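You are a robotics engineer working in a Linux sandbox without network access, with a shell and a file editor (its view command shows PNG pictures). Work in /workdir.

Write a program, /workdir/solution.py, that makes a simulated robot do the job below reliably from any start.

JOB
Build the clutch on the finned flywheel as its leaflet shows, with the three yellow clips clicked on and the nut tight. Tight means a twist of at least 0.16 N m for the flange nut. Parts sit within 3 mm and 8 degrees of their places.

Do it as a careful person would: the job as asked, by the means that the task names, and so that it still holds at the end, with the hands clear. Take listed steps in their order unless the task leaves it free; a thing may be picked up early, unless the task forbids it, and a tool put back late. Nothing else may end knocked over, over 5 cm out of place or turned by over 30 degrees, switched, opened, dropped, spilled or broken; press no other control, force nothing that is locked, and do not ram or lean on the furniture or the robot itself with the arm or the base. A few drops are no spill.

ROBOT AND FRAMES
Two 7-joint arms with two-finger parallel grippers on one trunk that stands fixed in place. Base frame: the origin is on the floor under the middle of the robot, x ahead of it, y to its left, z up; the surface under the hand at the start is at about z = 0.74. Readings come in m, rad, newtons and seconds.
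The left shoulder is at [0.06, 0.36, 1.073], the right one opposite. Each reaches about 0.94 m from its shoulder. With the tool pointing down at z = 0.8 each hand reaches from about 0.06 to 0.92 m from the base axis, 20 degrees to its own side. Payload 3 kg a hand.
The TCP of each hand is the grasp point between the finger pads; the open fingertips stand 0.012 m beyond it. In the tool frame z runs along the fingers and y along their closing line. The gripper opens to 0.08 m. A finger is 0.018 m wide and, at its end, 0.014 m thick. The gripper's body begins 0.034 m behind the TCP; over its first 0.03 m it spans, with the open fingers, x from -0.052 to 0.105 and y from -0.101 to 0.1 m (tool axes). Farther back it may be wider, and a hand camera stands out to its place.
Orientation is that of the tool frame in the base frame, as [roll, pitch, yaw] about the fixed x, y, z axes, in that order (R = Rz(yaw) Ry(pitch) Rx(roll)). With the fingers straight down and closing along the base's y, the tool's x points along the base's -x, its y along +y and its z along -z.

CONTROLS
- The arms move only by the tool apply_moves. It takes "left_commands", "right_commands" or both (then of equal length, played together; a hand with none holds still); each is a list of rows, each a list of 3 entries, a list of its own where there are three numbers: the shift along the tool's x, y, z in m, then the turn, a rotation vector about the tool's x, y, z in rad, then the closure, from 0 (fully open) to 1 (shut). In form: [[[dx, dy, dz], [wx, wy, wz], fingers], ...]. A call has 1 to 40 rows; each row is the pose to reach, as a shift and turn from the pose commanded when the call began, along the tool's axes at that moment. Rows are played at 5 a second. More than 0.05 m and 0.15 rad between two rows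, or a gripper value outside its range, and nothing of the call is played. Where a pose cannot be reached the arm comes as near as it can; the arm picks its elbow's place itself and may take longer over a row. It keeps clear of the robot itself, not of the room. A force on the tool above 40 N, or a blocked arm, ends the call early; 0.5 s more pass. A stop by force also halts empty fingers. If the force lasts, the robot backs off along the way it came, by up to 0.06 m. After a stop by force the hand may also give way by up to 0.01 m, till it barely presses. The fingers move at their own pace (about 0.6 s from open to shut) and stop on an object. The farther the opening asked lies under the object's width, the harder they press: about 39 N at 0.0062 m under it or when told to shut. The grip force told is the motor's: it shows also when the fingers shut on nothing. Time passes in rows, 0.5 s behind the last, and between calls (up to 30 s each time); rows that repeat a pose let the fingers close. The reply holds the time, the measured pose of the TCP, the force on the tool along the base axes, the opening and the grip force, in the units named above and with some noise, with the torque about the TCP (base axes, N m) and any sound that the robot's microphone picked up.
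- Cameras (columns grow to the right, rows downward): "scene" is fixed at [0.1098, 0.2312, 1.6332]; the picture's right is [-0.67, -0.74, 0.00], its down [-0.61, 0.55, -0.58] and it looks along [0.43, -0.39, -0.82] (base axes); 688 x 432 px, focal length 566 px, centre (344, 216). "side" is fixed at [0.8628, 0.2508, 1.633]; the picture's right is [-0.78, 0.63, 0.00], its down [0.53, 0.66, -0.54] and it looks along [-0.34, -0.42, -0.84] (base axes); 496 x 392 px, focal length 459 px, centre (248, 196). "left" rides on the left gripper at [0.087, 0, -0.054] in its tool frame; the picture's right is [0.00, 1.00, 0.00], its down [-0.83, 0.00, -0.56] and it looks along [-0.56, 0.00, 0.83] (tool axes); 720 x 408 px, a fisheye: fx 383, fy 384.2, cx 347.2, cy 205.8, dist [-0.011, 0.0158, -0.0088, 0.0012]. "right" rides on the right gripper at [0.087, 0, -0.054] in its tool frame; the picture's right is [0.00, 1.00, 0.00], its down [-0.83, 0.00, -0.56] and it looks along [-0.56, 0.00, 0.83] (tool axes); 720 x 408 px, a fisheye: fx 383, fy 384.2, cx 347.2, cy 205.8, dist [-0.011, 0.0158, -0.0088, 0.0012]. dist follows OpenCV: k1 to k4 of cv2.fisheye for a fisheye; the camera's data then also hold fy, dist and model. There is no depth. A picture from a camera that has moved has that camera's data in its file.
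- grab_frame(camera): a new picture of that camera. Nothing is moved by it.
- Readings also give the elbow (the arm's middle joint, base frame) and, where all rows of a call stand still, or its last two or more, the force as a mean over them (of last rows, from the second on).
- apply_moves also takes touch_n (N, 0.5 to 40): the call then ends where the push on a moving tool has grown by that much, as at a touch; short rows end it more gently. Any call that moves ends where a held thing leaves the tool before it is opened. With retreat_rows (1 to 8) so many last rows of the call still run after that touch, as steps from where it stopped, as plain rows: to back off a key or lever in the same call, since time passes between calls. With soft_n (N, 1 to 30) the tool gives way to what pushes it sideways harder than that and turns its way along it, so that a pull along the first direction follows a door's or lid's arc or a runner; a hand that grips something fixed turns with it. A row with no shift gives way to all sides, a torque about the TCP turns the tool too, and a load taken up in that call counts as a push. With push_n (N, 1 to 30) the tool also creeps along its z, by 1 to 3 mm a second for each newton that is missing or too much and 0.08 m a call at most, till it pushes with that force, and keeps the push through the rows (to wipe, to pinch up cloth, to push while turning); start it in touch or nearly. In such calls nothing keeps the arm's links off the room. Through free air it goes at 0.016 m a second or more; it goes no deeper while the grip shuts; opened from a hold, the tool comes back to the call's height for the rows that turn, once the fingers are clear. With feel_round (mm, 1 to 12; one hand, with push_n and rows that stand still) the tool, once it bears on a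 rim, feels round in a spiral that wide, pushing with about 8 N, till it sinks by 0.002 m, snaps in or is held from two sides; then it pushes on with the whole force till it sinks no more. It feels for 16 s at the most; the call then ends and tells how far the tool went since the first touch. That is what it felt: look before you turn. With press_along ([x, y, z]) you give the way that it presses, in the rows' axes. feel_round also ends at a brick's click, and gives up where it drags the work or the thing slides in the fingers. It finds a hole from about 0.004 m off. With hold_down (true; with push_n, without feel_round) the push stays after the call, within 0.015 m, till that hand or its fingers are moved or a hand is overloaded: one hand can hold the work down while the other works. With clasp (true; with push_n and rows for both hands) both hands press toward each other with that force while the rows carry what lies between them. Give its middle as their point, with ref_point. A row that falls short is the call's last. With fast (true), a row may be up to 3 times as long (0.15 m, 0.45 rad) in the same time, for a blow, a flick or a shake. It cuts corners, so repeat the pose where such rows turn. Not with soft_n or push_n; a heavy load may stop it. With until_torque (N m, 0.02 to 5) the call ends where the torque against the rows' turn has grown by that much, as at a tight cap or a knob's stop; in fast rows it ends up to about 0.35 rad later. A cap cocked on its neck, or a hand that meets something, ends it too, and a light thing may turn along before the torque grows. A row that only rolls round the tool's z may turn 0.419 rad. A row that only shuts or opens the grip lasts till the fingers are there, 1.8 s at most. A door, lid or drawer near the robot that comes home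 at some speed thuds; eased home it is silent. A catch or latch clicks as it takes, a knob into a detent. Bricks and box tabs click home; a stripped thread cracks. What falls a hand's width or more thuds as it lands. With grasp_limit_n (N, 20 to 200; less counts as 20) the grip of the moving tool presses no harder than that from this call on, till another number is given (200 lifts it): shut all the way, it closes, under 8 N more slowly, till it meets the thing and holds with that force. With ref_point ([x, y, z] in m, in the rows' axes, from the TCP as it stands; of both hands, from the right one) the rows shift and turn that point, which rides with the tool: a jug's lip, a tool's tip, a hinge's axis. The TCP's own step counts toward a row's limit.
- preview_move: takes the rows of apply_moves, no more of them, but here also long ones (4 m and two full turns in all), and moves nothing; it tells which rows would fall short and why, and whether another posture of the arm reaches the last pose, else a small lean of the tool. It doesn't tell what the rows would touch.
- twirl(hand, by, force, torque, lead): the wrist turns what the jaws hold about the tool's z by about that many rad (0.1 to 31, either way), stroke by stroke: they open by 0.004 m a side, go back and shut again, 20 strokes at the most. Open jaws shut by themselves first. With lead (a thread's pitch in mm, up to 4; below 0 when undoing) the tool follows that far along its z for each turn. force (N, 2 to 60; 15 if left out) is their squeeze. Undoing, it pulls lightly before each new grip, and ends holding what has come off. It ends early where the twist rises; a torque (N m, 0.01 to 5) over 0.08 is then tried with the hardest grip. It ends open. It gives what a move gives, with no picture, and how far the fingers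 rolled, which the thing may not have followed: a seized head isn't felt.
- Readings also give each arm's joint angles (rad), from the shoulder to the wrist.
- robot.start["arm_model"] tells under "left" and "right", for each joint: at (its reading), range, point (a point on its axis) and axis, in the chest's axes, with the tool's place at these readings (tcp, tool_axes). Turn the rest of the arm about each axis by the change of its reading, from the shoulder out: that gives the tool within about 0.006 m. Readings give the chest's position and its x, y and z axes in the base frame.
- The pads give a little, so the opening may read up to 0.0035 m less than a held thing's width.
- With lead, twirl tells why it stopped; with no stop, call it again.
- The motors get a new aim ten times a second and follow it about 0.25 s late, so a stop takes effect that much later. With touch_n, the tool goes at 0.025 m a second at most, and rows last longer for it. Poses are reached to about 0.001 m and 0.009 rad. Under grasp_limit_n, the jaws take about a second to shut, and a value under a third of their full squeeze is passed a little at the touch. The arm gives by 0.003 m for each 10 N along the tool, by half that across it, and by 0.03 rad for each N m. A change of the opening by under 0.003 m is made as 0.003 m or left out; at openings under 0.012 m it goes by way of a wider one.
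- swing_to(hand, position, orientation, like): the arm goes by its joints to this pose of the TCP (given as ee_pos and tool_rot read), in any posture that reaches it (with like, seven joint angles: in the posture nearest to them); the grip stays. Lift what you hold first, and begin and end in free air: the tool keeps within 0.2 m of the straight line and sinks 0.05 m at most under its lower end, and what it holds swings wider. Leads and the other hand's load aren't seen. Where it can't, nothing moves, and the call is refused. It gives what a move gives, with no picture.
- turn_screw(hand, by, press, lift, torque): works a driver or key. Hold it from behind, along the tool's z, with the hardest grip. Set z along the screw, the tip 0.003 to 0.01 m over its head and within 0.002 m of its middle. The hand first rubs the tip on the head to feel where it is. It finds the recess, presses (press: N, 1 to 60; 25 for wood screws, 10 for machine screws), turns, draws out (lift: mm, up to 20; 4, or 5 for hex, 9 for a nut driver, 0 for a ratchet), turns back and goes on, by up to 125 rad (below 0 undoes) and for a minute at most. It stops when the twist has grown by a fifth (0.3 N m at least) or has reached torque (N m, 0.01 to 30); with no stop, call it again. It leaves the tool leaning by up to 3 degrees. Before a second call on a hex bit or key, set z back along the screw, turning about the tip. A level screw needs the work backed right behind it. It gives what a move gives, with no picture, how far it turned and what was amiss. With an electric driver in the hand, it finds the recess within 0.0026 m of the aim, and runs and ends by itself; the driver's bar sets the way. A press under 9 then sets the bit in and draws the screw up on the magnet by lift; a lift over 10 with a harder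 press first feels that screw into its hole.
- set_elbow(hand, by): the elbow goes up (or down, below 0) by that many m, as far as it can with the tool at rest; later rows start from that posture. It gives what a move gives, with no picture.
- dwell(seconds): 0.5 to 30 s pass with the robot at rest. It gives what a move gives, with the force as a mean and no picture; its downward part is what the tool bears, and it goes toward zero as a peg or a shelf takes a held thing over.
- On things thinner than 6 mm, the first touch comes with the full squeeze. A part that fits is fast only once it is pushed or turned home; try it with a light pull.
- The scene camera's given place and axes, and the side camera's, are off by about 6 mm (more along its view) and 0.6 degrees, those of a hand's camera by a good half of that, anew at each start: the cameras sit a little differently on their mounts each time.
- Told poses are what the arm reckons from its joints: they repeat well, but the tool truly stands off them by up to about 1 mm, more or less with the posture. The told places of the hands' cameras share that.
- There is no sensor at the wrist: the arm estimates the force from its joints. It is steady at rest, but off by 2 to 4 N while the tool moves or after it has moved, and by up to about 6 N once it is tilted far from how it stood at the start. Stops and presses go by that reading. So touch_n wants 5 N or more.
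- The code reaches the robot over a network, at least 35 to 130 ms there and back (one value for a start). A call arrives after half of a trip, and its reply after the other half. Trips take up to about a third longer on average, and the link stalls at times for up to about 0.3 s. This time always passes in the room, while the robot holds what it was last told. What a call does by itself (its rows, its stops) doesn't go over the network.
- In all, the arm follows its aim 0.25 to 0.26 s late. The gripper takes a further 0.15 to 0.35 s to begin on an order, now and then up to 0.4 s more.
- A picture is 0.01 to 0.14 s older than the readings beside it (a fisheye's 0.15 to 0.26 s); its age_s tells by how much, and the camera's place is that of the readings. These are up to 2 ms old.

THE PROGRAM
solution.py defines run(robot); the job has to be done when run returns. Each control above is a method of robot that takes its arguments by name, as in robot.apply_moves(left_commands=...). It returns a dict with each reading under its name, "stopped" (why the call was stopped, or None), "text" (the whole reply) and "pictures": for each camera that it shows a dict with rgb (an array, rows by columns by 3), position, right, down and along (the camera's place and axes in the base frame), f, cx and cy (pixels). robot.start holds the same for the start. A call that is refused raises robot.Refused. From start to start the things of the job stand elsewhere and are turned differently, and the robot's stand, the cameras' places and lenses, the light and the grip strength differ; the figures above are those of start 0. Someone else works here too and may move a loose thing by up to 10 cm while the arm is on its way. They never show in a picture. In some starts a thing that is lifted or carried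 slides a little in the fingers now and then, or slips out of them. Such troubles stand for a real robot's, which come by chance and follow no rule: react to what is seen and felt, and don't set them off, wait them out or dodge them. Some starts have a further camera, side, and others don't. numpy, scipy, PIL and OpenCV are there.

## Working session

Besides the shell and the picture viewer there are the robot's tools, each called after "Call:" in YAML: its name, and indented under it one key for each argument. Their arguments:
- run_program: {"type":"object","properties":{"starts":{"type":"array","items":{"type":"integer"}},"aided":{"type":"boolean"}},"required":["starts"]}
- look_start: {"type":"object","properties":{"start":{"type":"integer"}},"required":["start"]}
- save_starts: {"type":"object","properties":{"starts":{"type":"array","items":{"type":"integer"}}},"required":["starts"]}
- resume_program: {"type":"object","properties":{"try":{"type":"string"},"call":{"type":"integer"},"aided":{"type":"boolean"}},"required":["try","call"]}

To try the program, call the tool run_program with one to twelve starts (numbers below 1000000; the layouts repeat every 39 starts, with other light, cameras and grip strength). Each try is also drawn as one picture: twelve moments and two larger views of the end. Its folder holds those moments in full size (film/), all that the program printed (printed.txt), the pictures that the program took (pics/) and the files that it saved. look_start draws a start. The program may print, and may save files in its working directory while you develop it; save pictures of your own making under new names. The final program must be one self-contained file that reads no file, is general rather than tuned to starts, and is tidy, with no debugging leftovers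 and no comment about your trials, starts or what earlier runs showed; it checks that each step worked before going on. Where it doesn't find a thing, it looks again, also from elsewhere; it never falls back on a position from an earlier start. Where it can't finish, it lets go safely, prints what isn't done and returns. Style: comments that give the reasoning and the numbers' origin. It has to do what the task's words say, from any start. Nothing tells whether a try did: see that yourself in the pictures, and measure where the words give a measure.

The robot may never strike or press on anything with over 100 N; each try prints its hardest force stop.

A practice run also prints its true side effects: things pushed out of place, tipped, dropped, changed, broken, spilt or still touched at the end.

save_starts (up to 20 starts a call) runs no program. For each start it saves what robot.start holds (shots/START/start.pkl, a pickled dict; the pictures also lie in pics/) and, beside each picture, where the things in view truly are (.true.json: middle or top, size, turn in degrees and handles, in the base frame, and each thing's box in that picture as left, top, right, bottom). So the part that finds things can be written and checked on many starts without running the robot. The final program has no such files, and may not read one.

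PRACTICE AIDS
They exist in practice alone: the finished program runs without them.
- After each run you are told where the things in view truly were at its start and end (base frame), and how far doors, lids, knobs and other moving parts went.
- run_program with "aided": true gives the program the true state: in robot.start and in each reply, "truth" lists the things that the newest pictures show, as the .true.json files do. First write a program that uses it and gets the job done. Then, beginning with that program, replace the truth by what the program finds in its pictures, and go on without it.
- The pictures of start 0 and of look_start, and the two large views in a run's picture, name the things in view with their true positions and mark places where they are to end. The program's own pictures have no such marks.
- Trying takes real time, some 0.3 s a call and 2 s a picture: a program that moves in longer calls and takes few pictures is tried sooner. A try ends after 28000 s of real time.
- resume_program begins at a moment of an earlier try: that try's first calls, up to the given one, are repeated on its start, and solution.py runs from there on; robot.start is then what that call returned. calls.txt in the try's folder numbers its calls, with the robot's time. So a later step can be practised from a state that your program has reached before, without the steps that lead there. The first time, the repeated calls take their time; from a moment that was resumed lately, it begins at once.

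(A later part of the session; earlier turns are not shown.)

View /workdir/tmp/ov0.png

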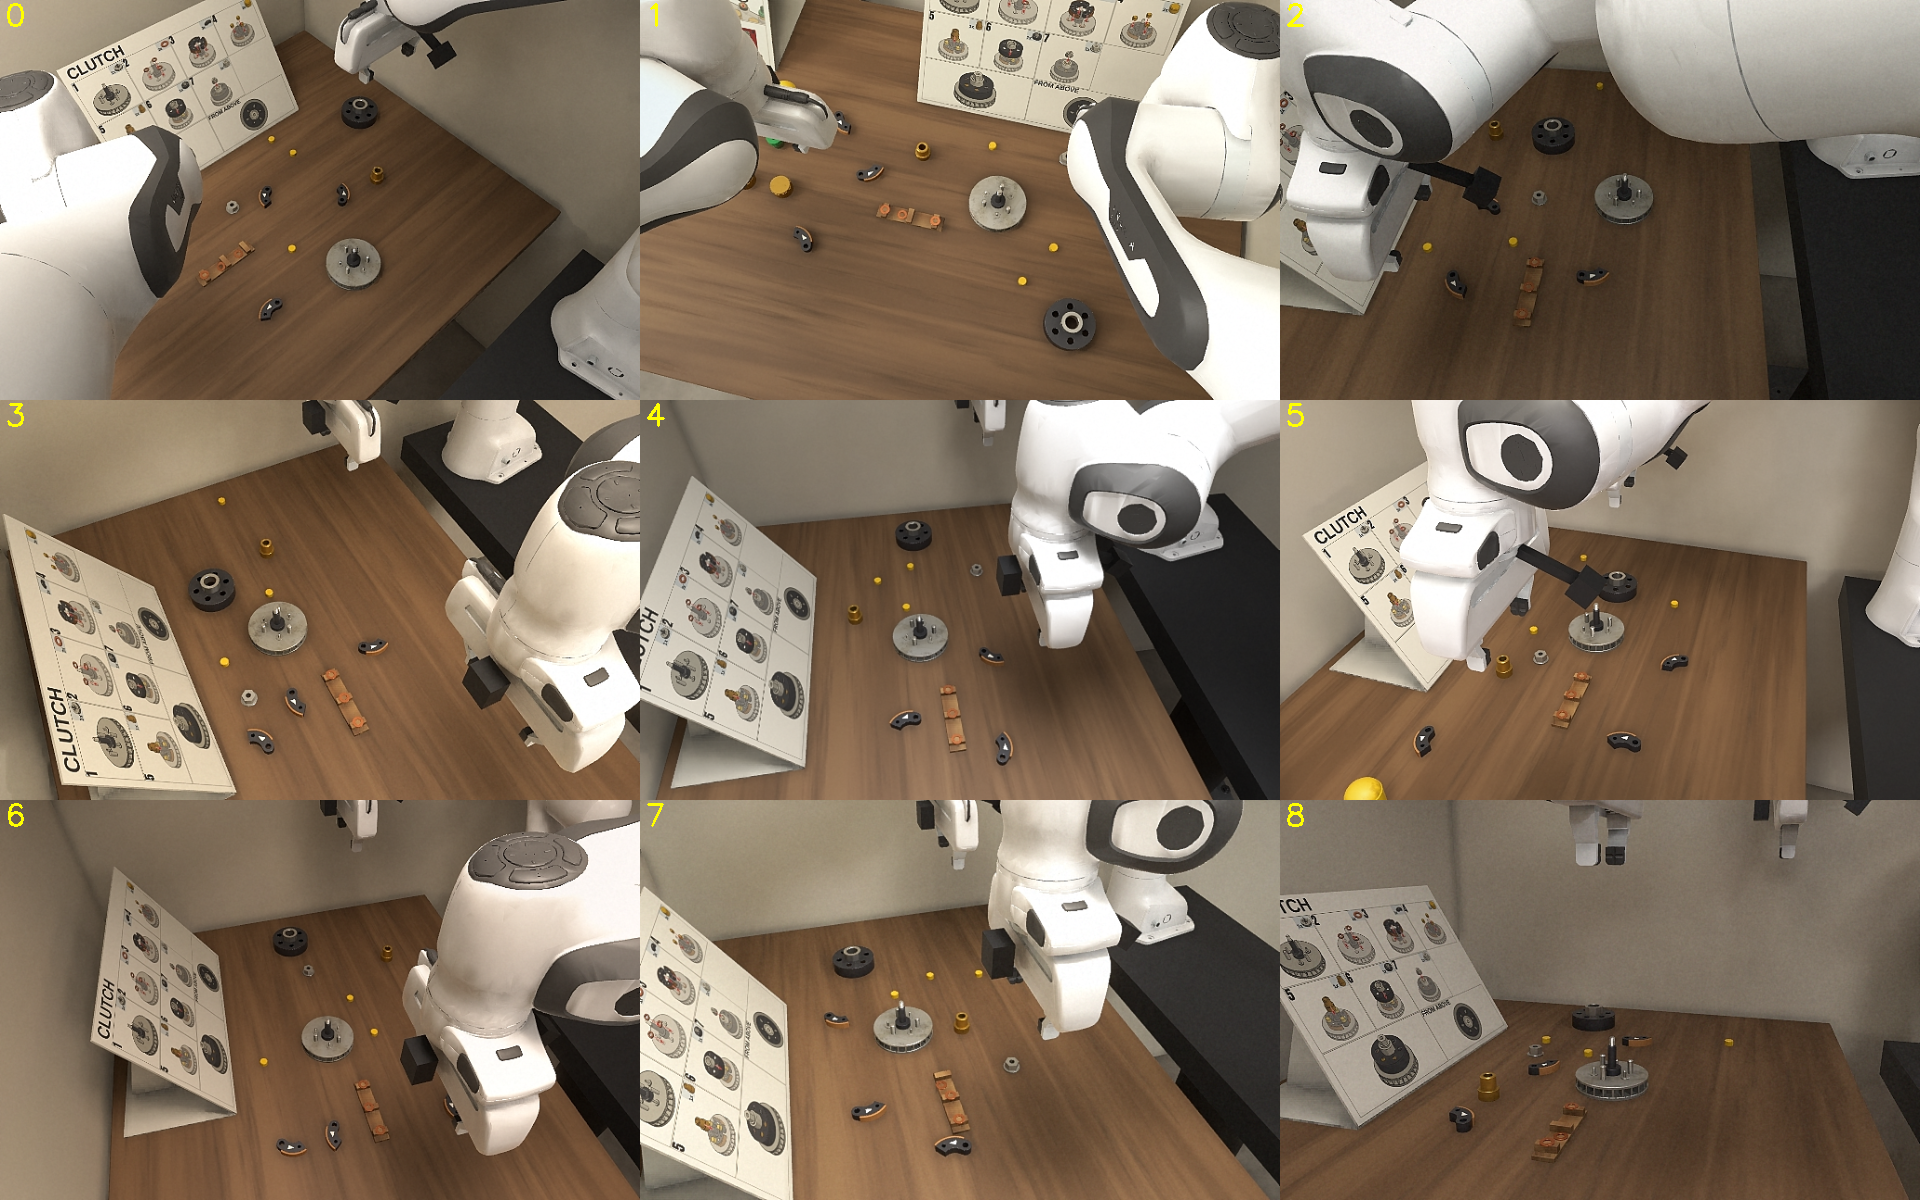

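```bash
cd /workdir; cat > tmp/layout.py <<'E'
import json,glob,pickle,numpy as np,cv2
from collections import defaultdict
R=defaultdict(list)
for s in range(39):
    th={}
    for f in glob.glob(f'shots/{s}/pics/*.true.json'):
        for t in json.load(open(f))['things']:
            th[(t['name'],tuple(t['centre']))]=t
    line=f'{s:2d} '
    for k in sorted(th):
        t=th[k]; R[t['name']].append(t['centre']+[t['yaw'],t['tilt']])
        if t['name']=='copper shim': line+=f" {t['centre']} t{t['tilt']}"
        if t['name']=='finned flywheel': line+=f" FW {t['centre'][:2]} y{t['yaw']}"
    print(line, len(th))
for n,v in R.items():
    v=np.array(v); print(n,len(v),v.min(0),v.max(0))
E
python3 tmp/layout.py
```

```text
 0  [0.591, 0.052, 0.751] t35 [0.594, 0.01, 0.747] t0 [0.595, 0.086, 0.756] t0 FW [0.431, -0.136] y-100.0 16
 1  [0.595, -0.006, 0.756] t0 [0.595, 0.055, 0.747] t0 [0.595, 0.086, 0.756] t0 FW [0.654, -0.106] y-94.0 16
 2  [0.595, -0.006, 0.756] t0 [0.595, 0.04, 0.756] t0 [0.595, 0.086, 0.756] t0 FW [0.468, -0.159] y91.0 16
 3  [0.595, -0.006, 0.756] t0 [0.595, 0.04, 0.756] t0 [0.595, 0.086, 0.756] t0 FW [0.636, -0.13] y-88.0 16
 4  [0.595, -0.006, 0.756] t0 [0.595, 0.04, 0.756] t0 [0.595, 0.086, 0.756] t0 FW [0.629, -0.13] y91.0 16
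 5  [0.595, -0.006, 0.756] t0 [0.595, 0.086, 0.756] t0 [0.597, 0.04, 0.756] t0 FW [0.611, -0.135] y2.0 16
 6  [0.595, -0.006, 0.756] t0 [0.595, 0.086, 0.756] t0 [0.6, 0.04, 0.756] t0 FW [0.628, -0.127] y160.0 16
 7  [0.595, 0.04, 0.756] t0 [0.595, 0.086, 0.756] t0 [0.601, 0.009, 0.747] t0 FW [0.633, -0.13] y68.0 16
 8  [0.591, 0.004, 0.747] t0 [0.595, 0.036, 0.756] t0 [0.598, -0.056, 0.756] t0 FW [0.575, -0.166] y106.0 16
 9  [0.645, -0.006, 0.756] t0 [0.645, 0.04, 0.756] t0 [0.645, 0.086, 0.756] t0 FW [0.784, -0.006] y155.0 16
10  [0.59, -0.105, 0.756] t0 [0.595, -0.014, 0.756] t0 [0.6, -0.041, 0.747] t0 FW [0.643, -0.252] y-13.0 16
11  [0.644, 0.021, 0.747] t0 [0.645, -0.056, 0.756] t0 [0.645, -0.01, 0.756] t0 FW [0.719, -0.23] y58.0 16
12  [0.645, -0.006, 0.756] t0 [0.645, 0.04, 0.756] t0 [0.645, 0.086, 0.756] t0 FW [0.679, -0.15] y166.0 16
13  [0.645, 0.04, 0.756] t0 [0.645, 0.086, 0.756] t0 [0.65, 0.006, 0.751] t35 FW [0.487, -0.302] y-134.0 15
14  [0.645, -0.106, 0.756] t0 [0.645, -0.06, 0.756] t0 [0.645, -0.014, 0.756] t0 FW [0.548, -0.263] y144.0 14
15  [0.595, -0.006, 0.756] t0 [0.595, 0.04, 0.756] t0 [0.595, 0.086, 0.756] t0 FW [0.459, -0.076] y-97.0 16
16  [0.695, 0.086, 0.756] t0 [0.696, 0.009, 0.747] t0 [0.697, 0.054, 0.747] t0 FW [0.624, -0.105] y78.0 16
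17  [0.645, -0.006, 0.756] t0 [0.645, 0.04, 0.756] t0 [0.645, 0.086, 0.756] t0 FW [0.58, -0.146] y5.0 16
18  [0.691, 0.029, 0.751] t35 [0.695, -0.006, 0.756] t0 [0.695, 0.086, 0.756] t0 FW [0.564, -0.082] y23.0 16
19  [0.595, 0.04, 0.756] t0 [0.595, 0.086, 0.756] t0 [0.599, 0.008, 0.747] t0 FW [0.751, 0.176] y-104.0 16
20  [0.595, -0.006, 0.756] t0 [0.595, 0.04, 0.756] t0 [0.595, 0.086, 0.756] t0 FW [0.734, 0.008] y-64.0 16
21  [0.645, -0.006, 0.756] t0 [0.645, 0.04, 0.756] t0 [0.645, 0.086, 0.756] t0 FW [0.729, -0.16] y-83.0 16
22  [0.595, 0.039, 0.756] t0 [0.595, 0.086, 0.756] t0 [0.596, -0.006, 0.756] t0 FW [0.748, -0.07] y1.0 16
23  [0.645, -0.056, 0.756] t0 [0.645, -0.01, 0.756] t0 [0.645, 0.036, 0.756] t0 FW [0.551, -0.202] y-174.0 14
24  [0.695, -0.006, 0.756] t0 [0.695, 0.04, 0.756] t0 [0.695, 0.086, 0.756] t0 FW [0.705, -0.188] y10.0 16
25  [0.645, -0.056, 0.756] t0 [0.645, -0.01, 0.756] t0 [0.645, 0.036, 0.756] t0 FW [0.574, -0.29] y106.0 16
26  [0.595, -0.006, 0.756] t0 [0.595, 0.04, 0.756] t0 [0.595, 0.086, 0.756] t0 FW [0.739, -0.159] y7.0 14
27  [0.695, -0.056, 0.756] t0 [0.695, -0.01, 0.756] t0 [0.695, 0.036, 0.756] t0 FW [0.667, -0.178] y82.0 15
28  [0.645, -0.006, 0.756] t0 [0.645, 0.04, 0.756] t0 [0.645, 0.086, 0.756] t0 FW [0.638, -0.116] y56.0 16
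29  [0.589, 0.087, 0.756] t0 [0.592, 0.052, 0.751] t34 [0.595, -0.006, 0.756] t0 FW [0.651, -0.15] y165.0 14
30  [0.595, -0.006, 0.756] t0 [0.595, 0.04, 0.756] t0 [0.595, 0.086, 0.756] t0 FW [0.681, -0.137] y102.0 14
31  [0.595, -0.006, 0.756] t0 [0.595, 0.04, 0.756] t0 [0.595, 0.086, 0.756] t0 FW [0.535, -0.126] y69.0 16
32  [0.595, -0.006, 0.756] t0 [0.595, 0.04, 0.756] t0 [0.595, 0.086, 0.756] t0 FW [0.66, -0.128] y-45.0 16
33  [0.595, -0.006, 0.756] t0 [0.595, 0.04, 0.756] t0 [0.595, 0.086, 0.756] t0 FW [0.446, -0.098] y86.0 16
34  [0.595, -0.006, 0.756] t0 [0.595, 0.04, 0.756] t0 [0.595, 0.086, 0.756] t0 FW [0.491, -0.025] y21.0 16
35  [0.745, -0.056, 0.756] t0 [0.745, -0.01, 0.756] t0 [0.745, 0.036, 0.756] t0 FW [0.64, -0.267] y51.0 13
36  [0.693, 0.063, 0.747] t0 [0.695, -0.006, 0.756] t0 [0.695, 0.04, 0.756] t0 FW [0.634, -0.139] y-54.0 16
37  [0.595, -0.006, 0.756] t0 [0.595, 0.04, 0.756] t0 [0.595, 0.086, 0.756] t0 FW [0.425, -0.024] y-127.0 16
38  [0.59, 0.008, 0.747] t0 [0.595, 0.04, 0.756] t0 [0.595, 0.086, 0.756] t0 FW [0.456, -0.062] y-37.0 16
bronze bush 39 [   0.407   -0.422    0.756 -179.       0.   ] [8.73e-01 9.70e-02 7.56e-01 1.80e+02 0.00e+00]
clutch drum 39 [   0.382   -0.496    0.76  -175.       0.   ] [ 8.73e-01 -1.11e-01  7.60e-01  1.61e+02  0.00e+00]
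clutch shoe 117 [   0.435   -0.355    0.746 -177.       0.   ] [  0.866   0.216   0.746 180.      0.   ]
copper shim 117 [  0.589  -0.106   0.747 -98.      0.   ] [  0.745   0.087   0.756 -73.     35.   ]
finned flywheel 39 [   0.425   -0.302    0.776 -174.       0.   ] [  0.784   0.176   0.776 166.      0.   ]
flange nut 39 [   0.48    -0.478    0.747 -178.       0.   ] [8.96e-01 5.00e-02 7.47e-01 1.79e+02 0.00e+00]
inlet strainer 30 [  0.68    0.22    0.766 -90.      0.   ] [  0.78    0.32    0.766 -90.      0.   ]
pivot clip 117 [   0.426   -0.561    0.744 -174.       0.   ] [8.78e-01 2.60e-02 7.44e-01 1.78e+02 0.00e+00]
valve cap 64 [  0.595   0.181   0.751 -90.      0.   ] [  0.695   0.425   0.751 -90.      0.   ]
air chamber 8 [  0.76    0.27    0.777 -90.      0.   ] [  0.81    0.32    0.777 -90.      0.   ]
```

```bash
cd /workdir; mkdir -p dev; cat > dev/explib.py <<'E'
import numpy as np, cv2, pickle, time
from scipy.spatial.transform import Rotation as Rot

def down(yaw=0.0, pitch=0.0):
    """tool down; yaw 0: camera on robot side looking ahead; pitch>0 leans the fingers ahead"""
    R0=np.diag([-1.,1,-1])
    return Rot.from_euler('z',yaw).as_matrix()@Rot.from_euler('y',-pitch).as_matrix()@R0

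class Arm:
    def __init__(s,robot,name):
        s.r=robot; s.n=name; s.take(robot.start); s.grip=1-s.last[name+'_opening']/0.08; s.grip=min(1,max(0,s.grip))
    def take(s,rep):
        s.last=rep; s.p=np.array(rep[s.n+'_ee_pos']); s.R=Rot.from_euler('xyz',rep[s.n+'_tool_rot']).as_matrix()
        return rep
    def rows(s,rows,**k):
        return s.take(s.r.apply_moves(**{s.n+'_commands':rows},**k))
    def go(s,p,R=None,grip=None,step=0.04,rstep=0.13,hold=1,**k):
        R=s.R if R is None else R
        if grip is not None: s.grip=grip
        d=s.R.T@(np.array(p)-s.p); w=Rot.from_matrix(s.R.T@R).as_rotvec()
        n=int(max(1,np.ceil(np.linalg.norm(d)/step),np.ceil(np.linalg.norm(w)/rstep)))
        rows=[[list(d*i/n),list(w*i/n),s.grip] for i in range(1,n+1)]
        rows+= [rows[-1]]*hold
        return s.rows(rows,**k)
    def snap(s,tag):
        rep=s.r.grab_frame(camera=s.n)
        pic=rep['pictures'][s.n]
        pickle.dump({'pic':pic,'p':s.p,'R':s.R,'rep':{k:v for k,v in rep.items() if k!='pictures'},'last':{k:v for k,v in s.last.items() if k!='pictures'}},open(f'{tag}.pkl','wb'))
        cv2.imwrite(f'{tag}.png',pic['rgb'][:,:,::-1])
        return rep
    def look(s,target,dist,yaw,pitch=0.0):
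        R=down(yaw,pitch)
        al=R@np.array([-0.5606,0,0.8281]); 
        cam=np.array(target)-al*dist
        p=cam-R@np.array([0.087,0,-0.054])
        return s.go(p,R,hold=2)
E
cat dev/explib.py > solution.py; cat >> solution.py <<'E'

def run(robot):
    print({k:type(v) for k,v in robot.start.items()})
    print(robot.start.get('truth'))
    L=Arm(robot,'left'); A=Arm(robot,'right')
    rep=L.go([0.40,0.45,1.08])
    print(rep['text']); print(rep.keys(), rep['pictures'].keys())
    rep=A.go([0.70,-0.10,1.05],down(0,0.35)); 
    rep=A.snap('leaf0'); print(rep['text']); print(rep.keys())
    A.go([0.78,-0.10,1.0],down(0,0.35)); A.snap('leaf1')
    A.go([0.83,-0.03,0.97],down(0,0.35)); A.snap('leaf2')
    A.go([0.83,-0.12,0.97],down(0,0.35)); A.snap('leaf3')
    A.go([0.83,-0.22,0.97],down(0,0.35)); A.snap('leaf4')
    A.go([0.78,-0.20,0.88],down(0,0.35)); A.snap('leaf5')
    A.go([0.78,-0.12,0.88],down(0,0.35)); A.snap('leaf6')
    A.go([0.78,-0.03,0.88],down(0,0.35)); A.snap('leaf7')
    A.go([0.6,-0.1,0.95],down())
    fw=[0.431,-0.136,0.77]
    A.look(fw,0.16,0); A.snap('fw0')
    A.look(fw,0.16,0.8); A.snap('fw1')
    A.look(fw,0.16,-0.8); A.snap('fw2')
    A.look(fw,0.14,0,-0.59); A.snap('fw3')
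    A.go(A.p+[0,0,0.08])
    for n,t in (('shoe',[0.563,-0.233,0.746]),('bush',[0.549,-0.318,0.756]),('drum',[0.708,-0.422,0.76]),('clip',[0.72,-0.232,0.744]),('nut',[0.691,-0.046,0.747]),('shim',[0.594,0.045,0.75])):
        A.go([t[0],t[1],0.87],down())
        A.go([t[0]+0.01,t[1],t[2]+0.045],down()); A.snap(n+'0')
        A.look(t,0.11,0,-0.59); A.snap(n+'1')
        A.go([t[0],t[1],0.87],down())
E
```

```text
(no output)
```

Call:
run_program:
  starts: [0]
  aided: true

```text
start 0: the program ran to its end; ended at 70 s after 63 calls; force stops 0; side effects: none; picture: runs/004_start0/film.png
truly, at the start (base frame, m): finned flywheel middle [0.431, -0.136, 0.776], turned -100.0 degrees; copper shim middle [0.595, 0.086, 0.756], turned -90.0 degrees; clutch shoe middle [0.563, -0.233, 0.746], turned -167.0 degrees; copper shim middle [0.591, 0.052, 0.751], turned -98.0 degrees; clutch shoe middle [0.666, -0.113, 0.746], turned 10.0 degrees; copper shim middle [0.594, 0.01, 0.747], turned -93.0 degrees; clutch shoe middle [0.465, 0.036, 0.746], turned -29.0 degrees; bronze bush middle [0.549, -0.318, 0.756], turned -179.0 degrees; clutch drum middle [0.708, -0.422, 0.76], turned -175.0 degrees; pivot clip middle [0.72, -0.232, 0.744], turned 33.0 degrees; pivot clip middle [0.783, -0.221, 0.744], turned 154.0 degrees; pivot clip middle [0.535, -0.074, 0.744], turned 118.0 degrees; flange nut middle [0.691, -0.046, 0.747], turned 120.0 degrees; valve cap middle [0.595, 0.281, 0.751], turned -90.0 degrees; valve cap middle [0.595, 0.353, 0.751], turned -90.0 degrees; inlet strainer middle [0.68, 0.32, 0.766], turned -90.0 degrees
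truly, at the end (base frame, m): finned flywheel middle [0.431, -0.136, 0.776], turned -100.0 degrees; copper shim middle [0.595, 0.086, 0.756], turned -90.0 degrees; clutch shoe middle [0.563, -0.233, 0.746], turned -167.0 degrees; copper shim middle [0.591, 0.052, 0.751], turned -98.0 degrees; clutch shoe middle [0.666, -0.113, 0.746], turned 10.0 degrees; copper shim middle [0.594, 0.01, 0.747], turned -93.0 degrees; clutch shoe middle [0.465, 0.036, 0.746], turned -29.0 degrees; bronze bush middle [0.549, -0.318, 0.756], turned -179.0 degrees; clutch drum middle [0.708, -0.422, 0.76], turned -175.0 degrees; pivot clip middle [0.72, -0.232, 0.744], turned 33.0 degrees; pivot clip middle [0.783, -0.221, 0.744], turned 154.0 degrees; pivot clip middle [0.535, -0.074, 0.744], turned 118.0 degrees; flange nut middle [0.691, -0.046, 0.747], turned 120.0 degrees; valve cap middle [0.595, 0.281, 0.751], turned -90.0 degrees; inlet strainer middle [0.68, 0.32, 0.766], turned -90.0 degrees; valve cap middle [0.595, 0.353, 0.751], turned -90.0 degrees
 0.028, 0.032], 'yaw': -179.0, 'tilt': 0, 'foot_top_z': [0.74, 0.772]}, {'name': 'clutch drum', 'centre': [0.708, -0.422, 0.76], 'size': [0.083, 0.083, 0.039], 'yaw': -175.0, 'tilt': 0, 'foot_top_z': [0.74, 0.779]}, {'name': 'pivot clip', 'centre': [0.72, -0.232, 0.744], 'size': [0.014, 0.014, 0.009], 'yaw': 33.0, 'tilt': 0, 'foot_top_z': [0.74, 0.749]}, {'name': 'pivot clip', 'centre': [0.783, -0.221, 0.744], 'size': [0.014, 0.014, 0.009], 'yaw': 154.0, 'tilt': 0, 'foot_top_z': [0.74, 0.749]}, {'name': 'pivot clip', 'centre': [0.535, -0.074, 0.744], 'size': [0.014, 0.014, 0.009], 'yaw': 118.0, 'tilt': 0, 'foot_top_z': [0.74, 0.749]}, {'name': 'flange nut', 'centre': [0.691, -0.046, 0.747], 'size': [0.027, 0.027, 0.014], 'yaw':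 120.0, 'tilt': 0, 'foot_top_z': [0.74, 0.754]}, {'name': 'valve cap', 'centre': [0.595, 0.281, 0.751], 'size': [0.037, 0.037, 0.022], 'yaw': -90.0, 'tilt': 0, 'foot_top_z': [0.74, 0.762]}, {'name': 'valve cap', 'centre': [0.595, 0.353, 0.751], 'size': [0.037, 0.037, 0.022], 'yaw': -90.0, 'tilt': 0, 'foot_top_z': [0.74, 0.762]}, {'name': 'inlet strainer', 'centre': [0.68, 0.32, 0.766], 'size': [0.03, 0.03, 0.052], 'yaw': -90.0, 'tilt': 0, 'foot_top_z': [0.74, 0.792]}]
t: 2.5
left_ee_pos: [0.3993, 0.4499, 1.0796]
left_tool_rot: [3.142, 0.0, 3.141]
left_contact_force: [-0.1, -0.5, 1.2]
left_torque: [0.11, 0.15, 0.09]
left_opening: 0.0799
left_grasp_force: 0.0
left_joint angles: [-0.028, -0.642, -0.211, 2.641, -0.138, 1.136, -0.138]
left_elbow: [-0.0649, 0.374, 1.3741]
right_ee_pos: [0.5323, -0.2847, 1.0868]
right_tool_rot: [3.141, 0.0, -3.142]
right_contact_force: [1.6, -0.2, -1.1]
right_torque: [0.05, 0.21, 0.07]
right_opening: 0.0799
right_grasp_force: 0.1
right_joint angles: [0.075, -0.22, 0.079, 2.274, 0.019, 1.087, 0.141]
right_elbow: [0.0709, -0.3528, 1.399]
left joints allow a turn about the tool's z of: [4.363, -3.316]
chest position: [0.0001, 0.0001, 1.0729]
chest axes: [[1.0, 0.0001, 0.0], [-0.0001, 1.0, 0.0], [0.0, 0.0, 1.0]]
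dict_keys(['stopped', 'text', 't', 'left_ee_pos', 'left_tool_rot', 'left_contact_force', 'left_torque', 'left_opening', 'left_grasp_force', 'left_joint angles', 'left_elbow', 'right_ee_pos', 'right_tool_rot', 'right_contact_force', 'right_torque', 'right_opening', 'right_grasp_force', 'right_joint angles', 'right_elbow', "left joints allow a turn about the tool's z of", 'chest position', 'chest axes', 'truth', 'pictures']) dict_keys([])
taken
dict_keys(['stopped', 'text', 'taken', 'truth', 'pictures'])
```

```bash
cd /workdir; ls runs/004_start0 runs/004_start0/*/ | head -120 | tr '\n' ' '; cat > dev/mont.py <<'E'
import sys,cv2,numpy as np
out=sys.argv[1]; cols=int(sys.argv[2]); sc=float(sys.argv[3]); fs=sys.argv[4:]
ims=[]
for f in fs:
    im=cv2.imread(f); 
    if ims: im=cv2.resize(im,(ims[0].shape[1],ims[0].shape[0]),interpolation=cv2.INTER_CUBIC if sc>1 else cv2.INTER_AREA)
    else: im=cv2.resize(im,None,fx=sc,fy=sc,interpolation=cv2.INTER_CUBIC if sc>1 else cv2.INTER_AREA)
    cv2.putText(im,f.split('/')[-1][:-4],(3,14),0,0.5,(0,255,255),1)
    ims.append(im)
while len(ims)%cols: ims.append(np.zeros_like(ims[0]))
cv2.imwrite(out,np.vstack([np.hstack(ims[i:i+cols]) for i in range(0,len(ims),cols)]))
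E
find runs/004_start0 -name 'leaf*.png' | sort
```

```text
runs/004_start0: bush0.pkl bush0.png bush1.pkl bush1.png calls.txt clip0.pkl clip0.png clip1.pkl clip1.png drum0.pkl drum0.png drum1.pkl drum1.png film film.png fw0.pkl fw0.png fw1.pkl fw1.png fw2.pkl fw2.png fw3.pkl fw3.png leaf0.pkl leaf0.png leaf1.pkl leaf1.png leaf2.pkl leaf2.png leaf3.pkl leaf3.png leaf4.pkl leaf4.png leaf5.pkl leaf5.png leaf6.pkl leaf6.png leaf7.pkl leaf7.png nut0.pkl nut0.png nut1.pkl nut1.png pics printed.txt shim0.pkl shim0.png shim1.pkl shim1.png shoe0.pkl shoe0.png shoe1.pkl shoe1.png solution.py  runs/004_start0/film/: 00_0s.png 01_6s.png 02_12s.png 03_17s.png 04_25s.png 05_31s.png 06_43s.png 07_48s.png 08_53s.png 09_59s.png 10_65s.png 11_70s.png  runs/004_start0/pics/: 000_left.json 000_left.png 000_right.json 000_right.png 000_scene.json 000_scene.png 000_side.json 000_side.png 003_right.json 003_right.png 006_right.json 006_right.png 008_right.json 008_right.png 010_right.json 010_right.png 012_right.json 012_right.png 015_right.json 015_right.png 017_right.json 017_right.png 019_right.json 019_right.png 023_right.json 023_right.png 025_right.json 025_right.png 028_right.json 028_right.png 030_right.json 030_right.png 035_right.json 035_right.png 037_right.json 037_right.png 042_right.json 042_right.png 044_right.json 044_right.png 049_right.json 049_right.png 051_right.json 051_right.png 057_right.json 057_right.png 059_right.json 059_right.png 064_right.json runs/004_start0/leaf0.png
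runs/004_start0/leaf1.png
runs/004_start0/leaf2.png
runs/004_start0/leaf3.png
runs/004_start0/leaf4.png
runs/004_start0/leaf5.png
runs/004_start0/leaf6.png
runs/004_start0/leaf7.png
```

```bash
cd /workdir; python3 - <<'E'
import cv2,numpy as np
r='runs/004_start0/'
ims=[cv2.rotate(cv2.imread(r+f'leaf{i}.png'),cv2.ROTATE_180) for i in range(8)]
cv2.imwrite('tmp/m.png',np.vstack([np.hstack(ims[i:i+2]) for i in range(0,8,2)]))
E
```

```text
(no output)
```

View /workdir/tmp/m.png

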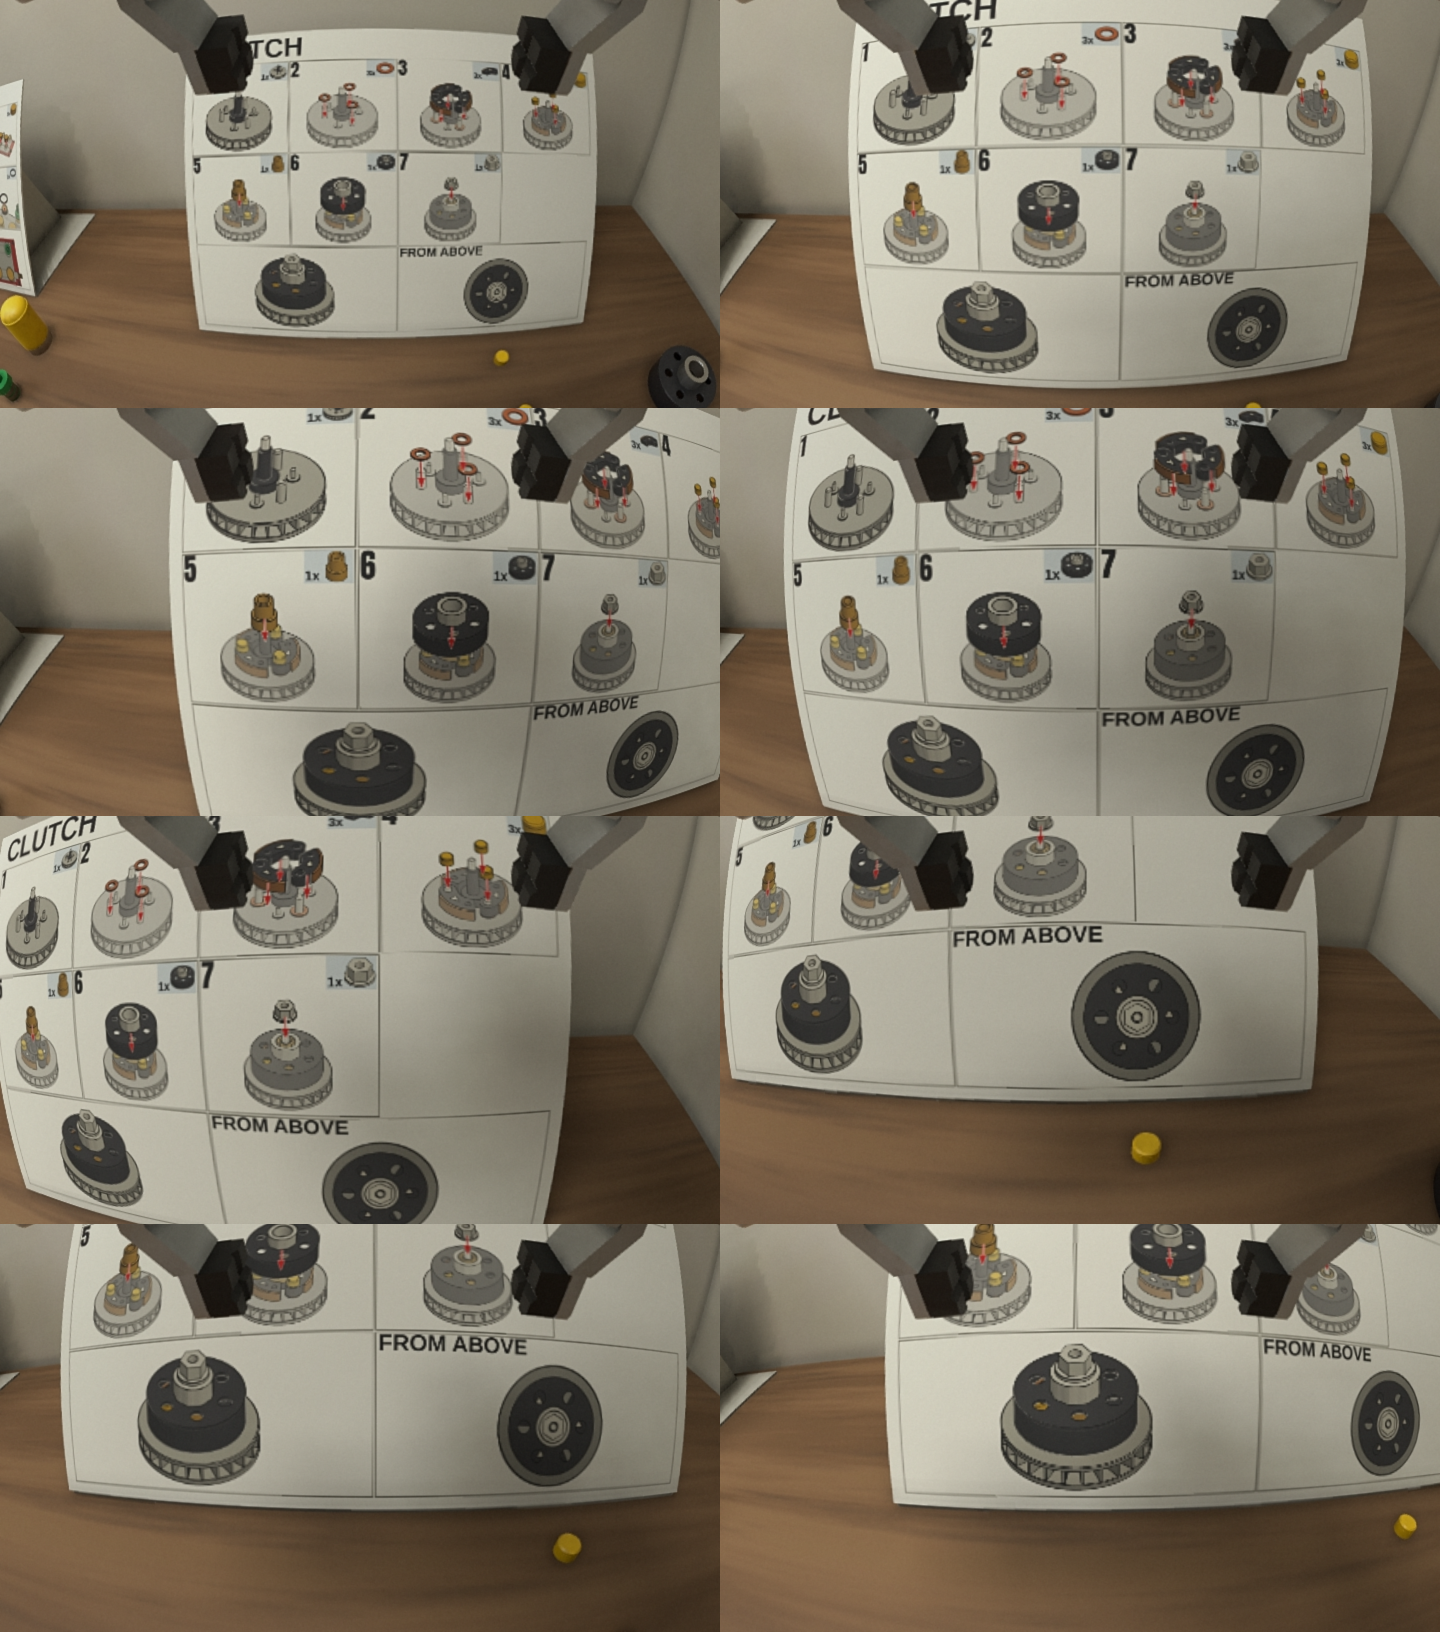

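```bash
cd /workdir; r=runs/004_start0; python3 dev/mont.py tmp/m.png 2 1.3 $r/fw{0,1,2,3}.png;  python3 dev/mont.py tmp/m2.png 2 1 $r/{shoe,bush,drum}{0,1}.png; python3 dev/mont.py tmp/m3.png 2 1 $r/{clip,nut,shim}{0,1}.png; cat $r/calls.txt | cut -c1-150 | head -20
```

```text
1 2.5 s apply_moves
2 4.7 s apply_moves
3 4.8 s grab_frame
4 6.2 s apply_moves
5 6.2 s grab_frame
6 7.6 s apply_moves
7 7.7 s grab_frame
8 9.1 s apply_moves
9 9.1 s grab_frame
10 10.5 s apply_moves
11 10.6 s grab_frame
12 12.0 s apply_moves
13 12.0 s grab_frame
14 13.4 s apply_moves
15 13.5 s grab_frame
16 15.0 s apply_moves
17 15.1 s grab_frame
18 17.1 s apply_moves
19 19.3 s apply_moves
20 19.3 s grab_frame
```

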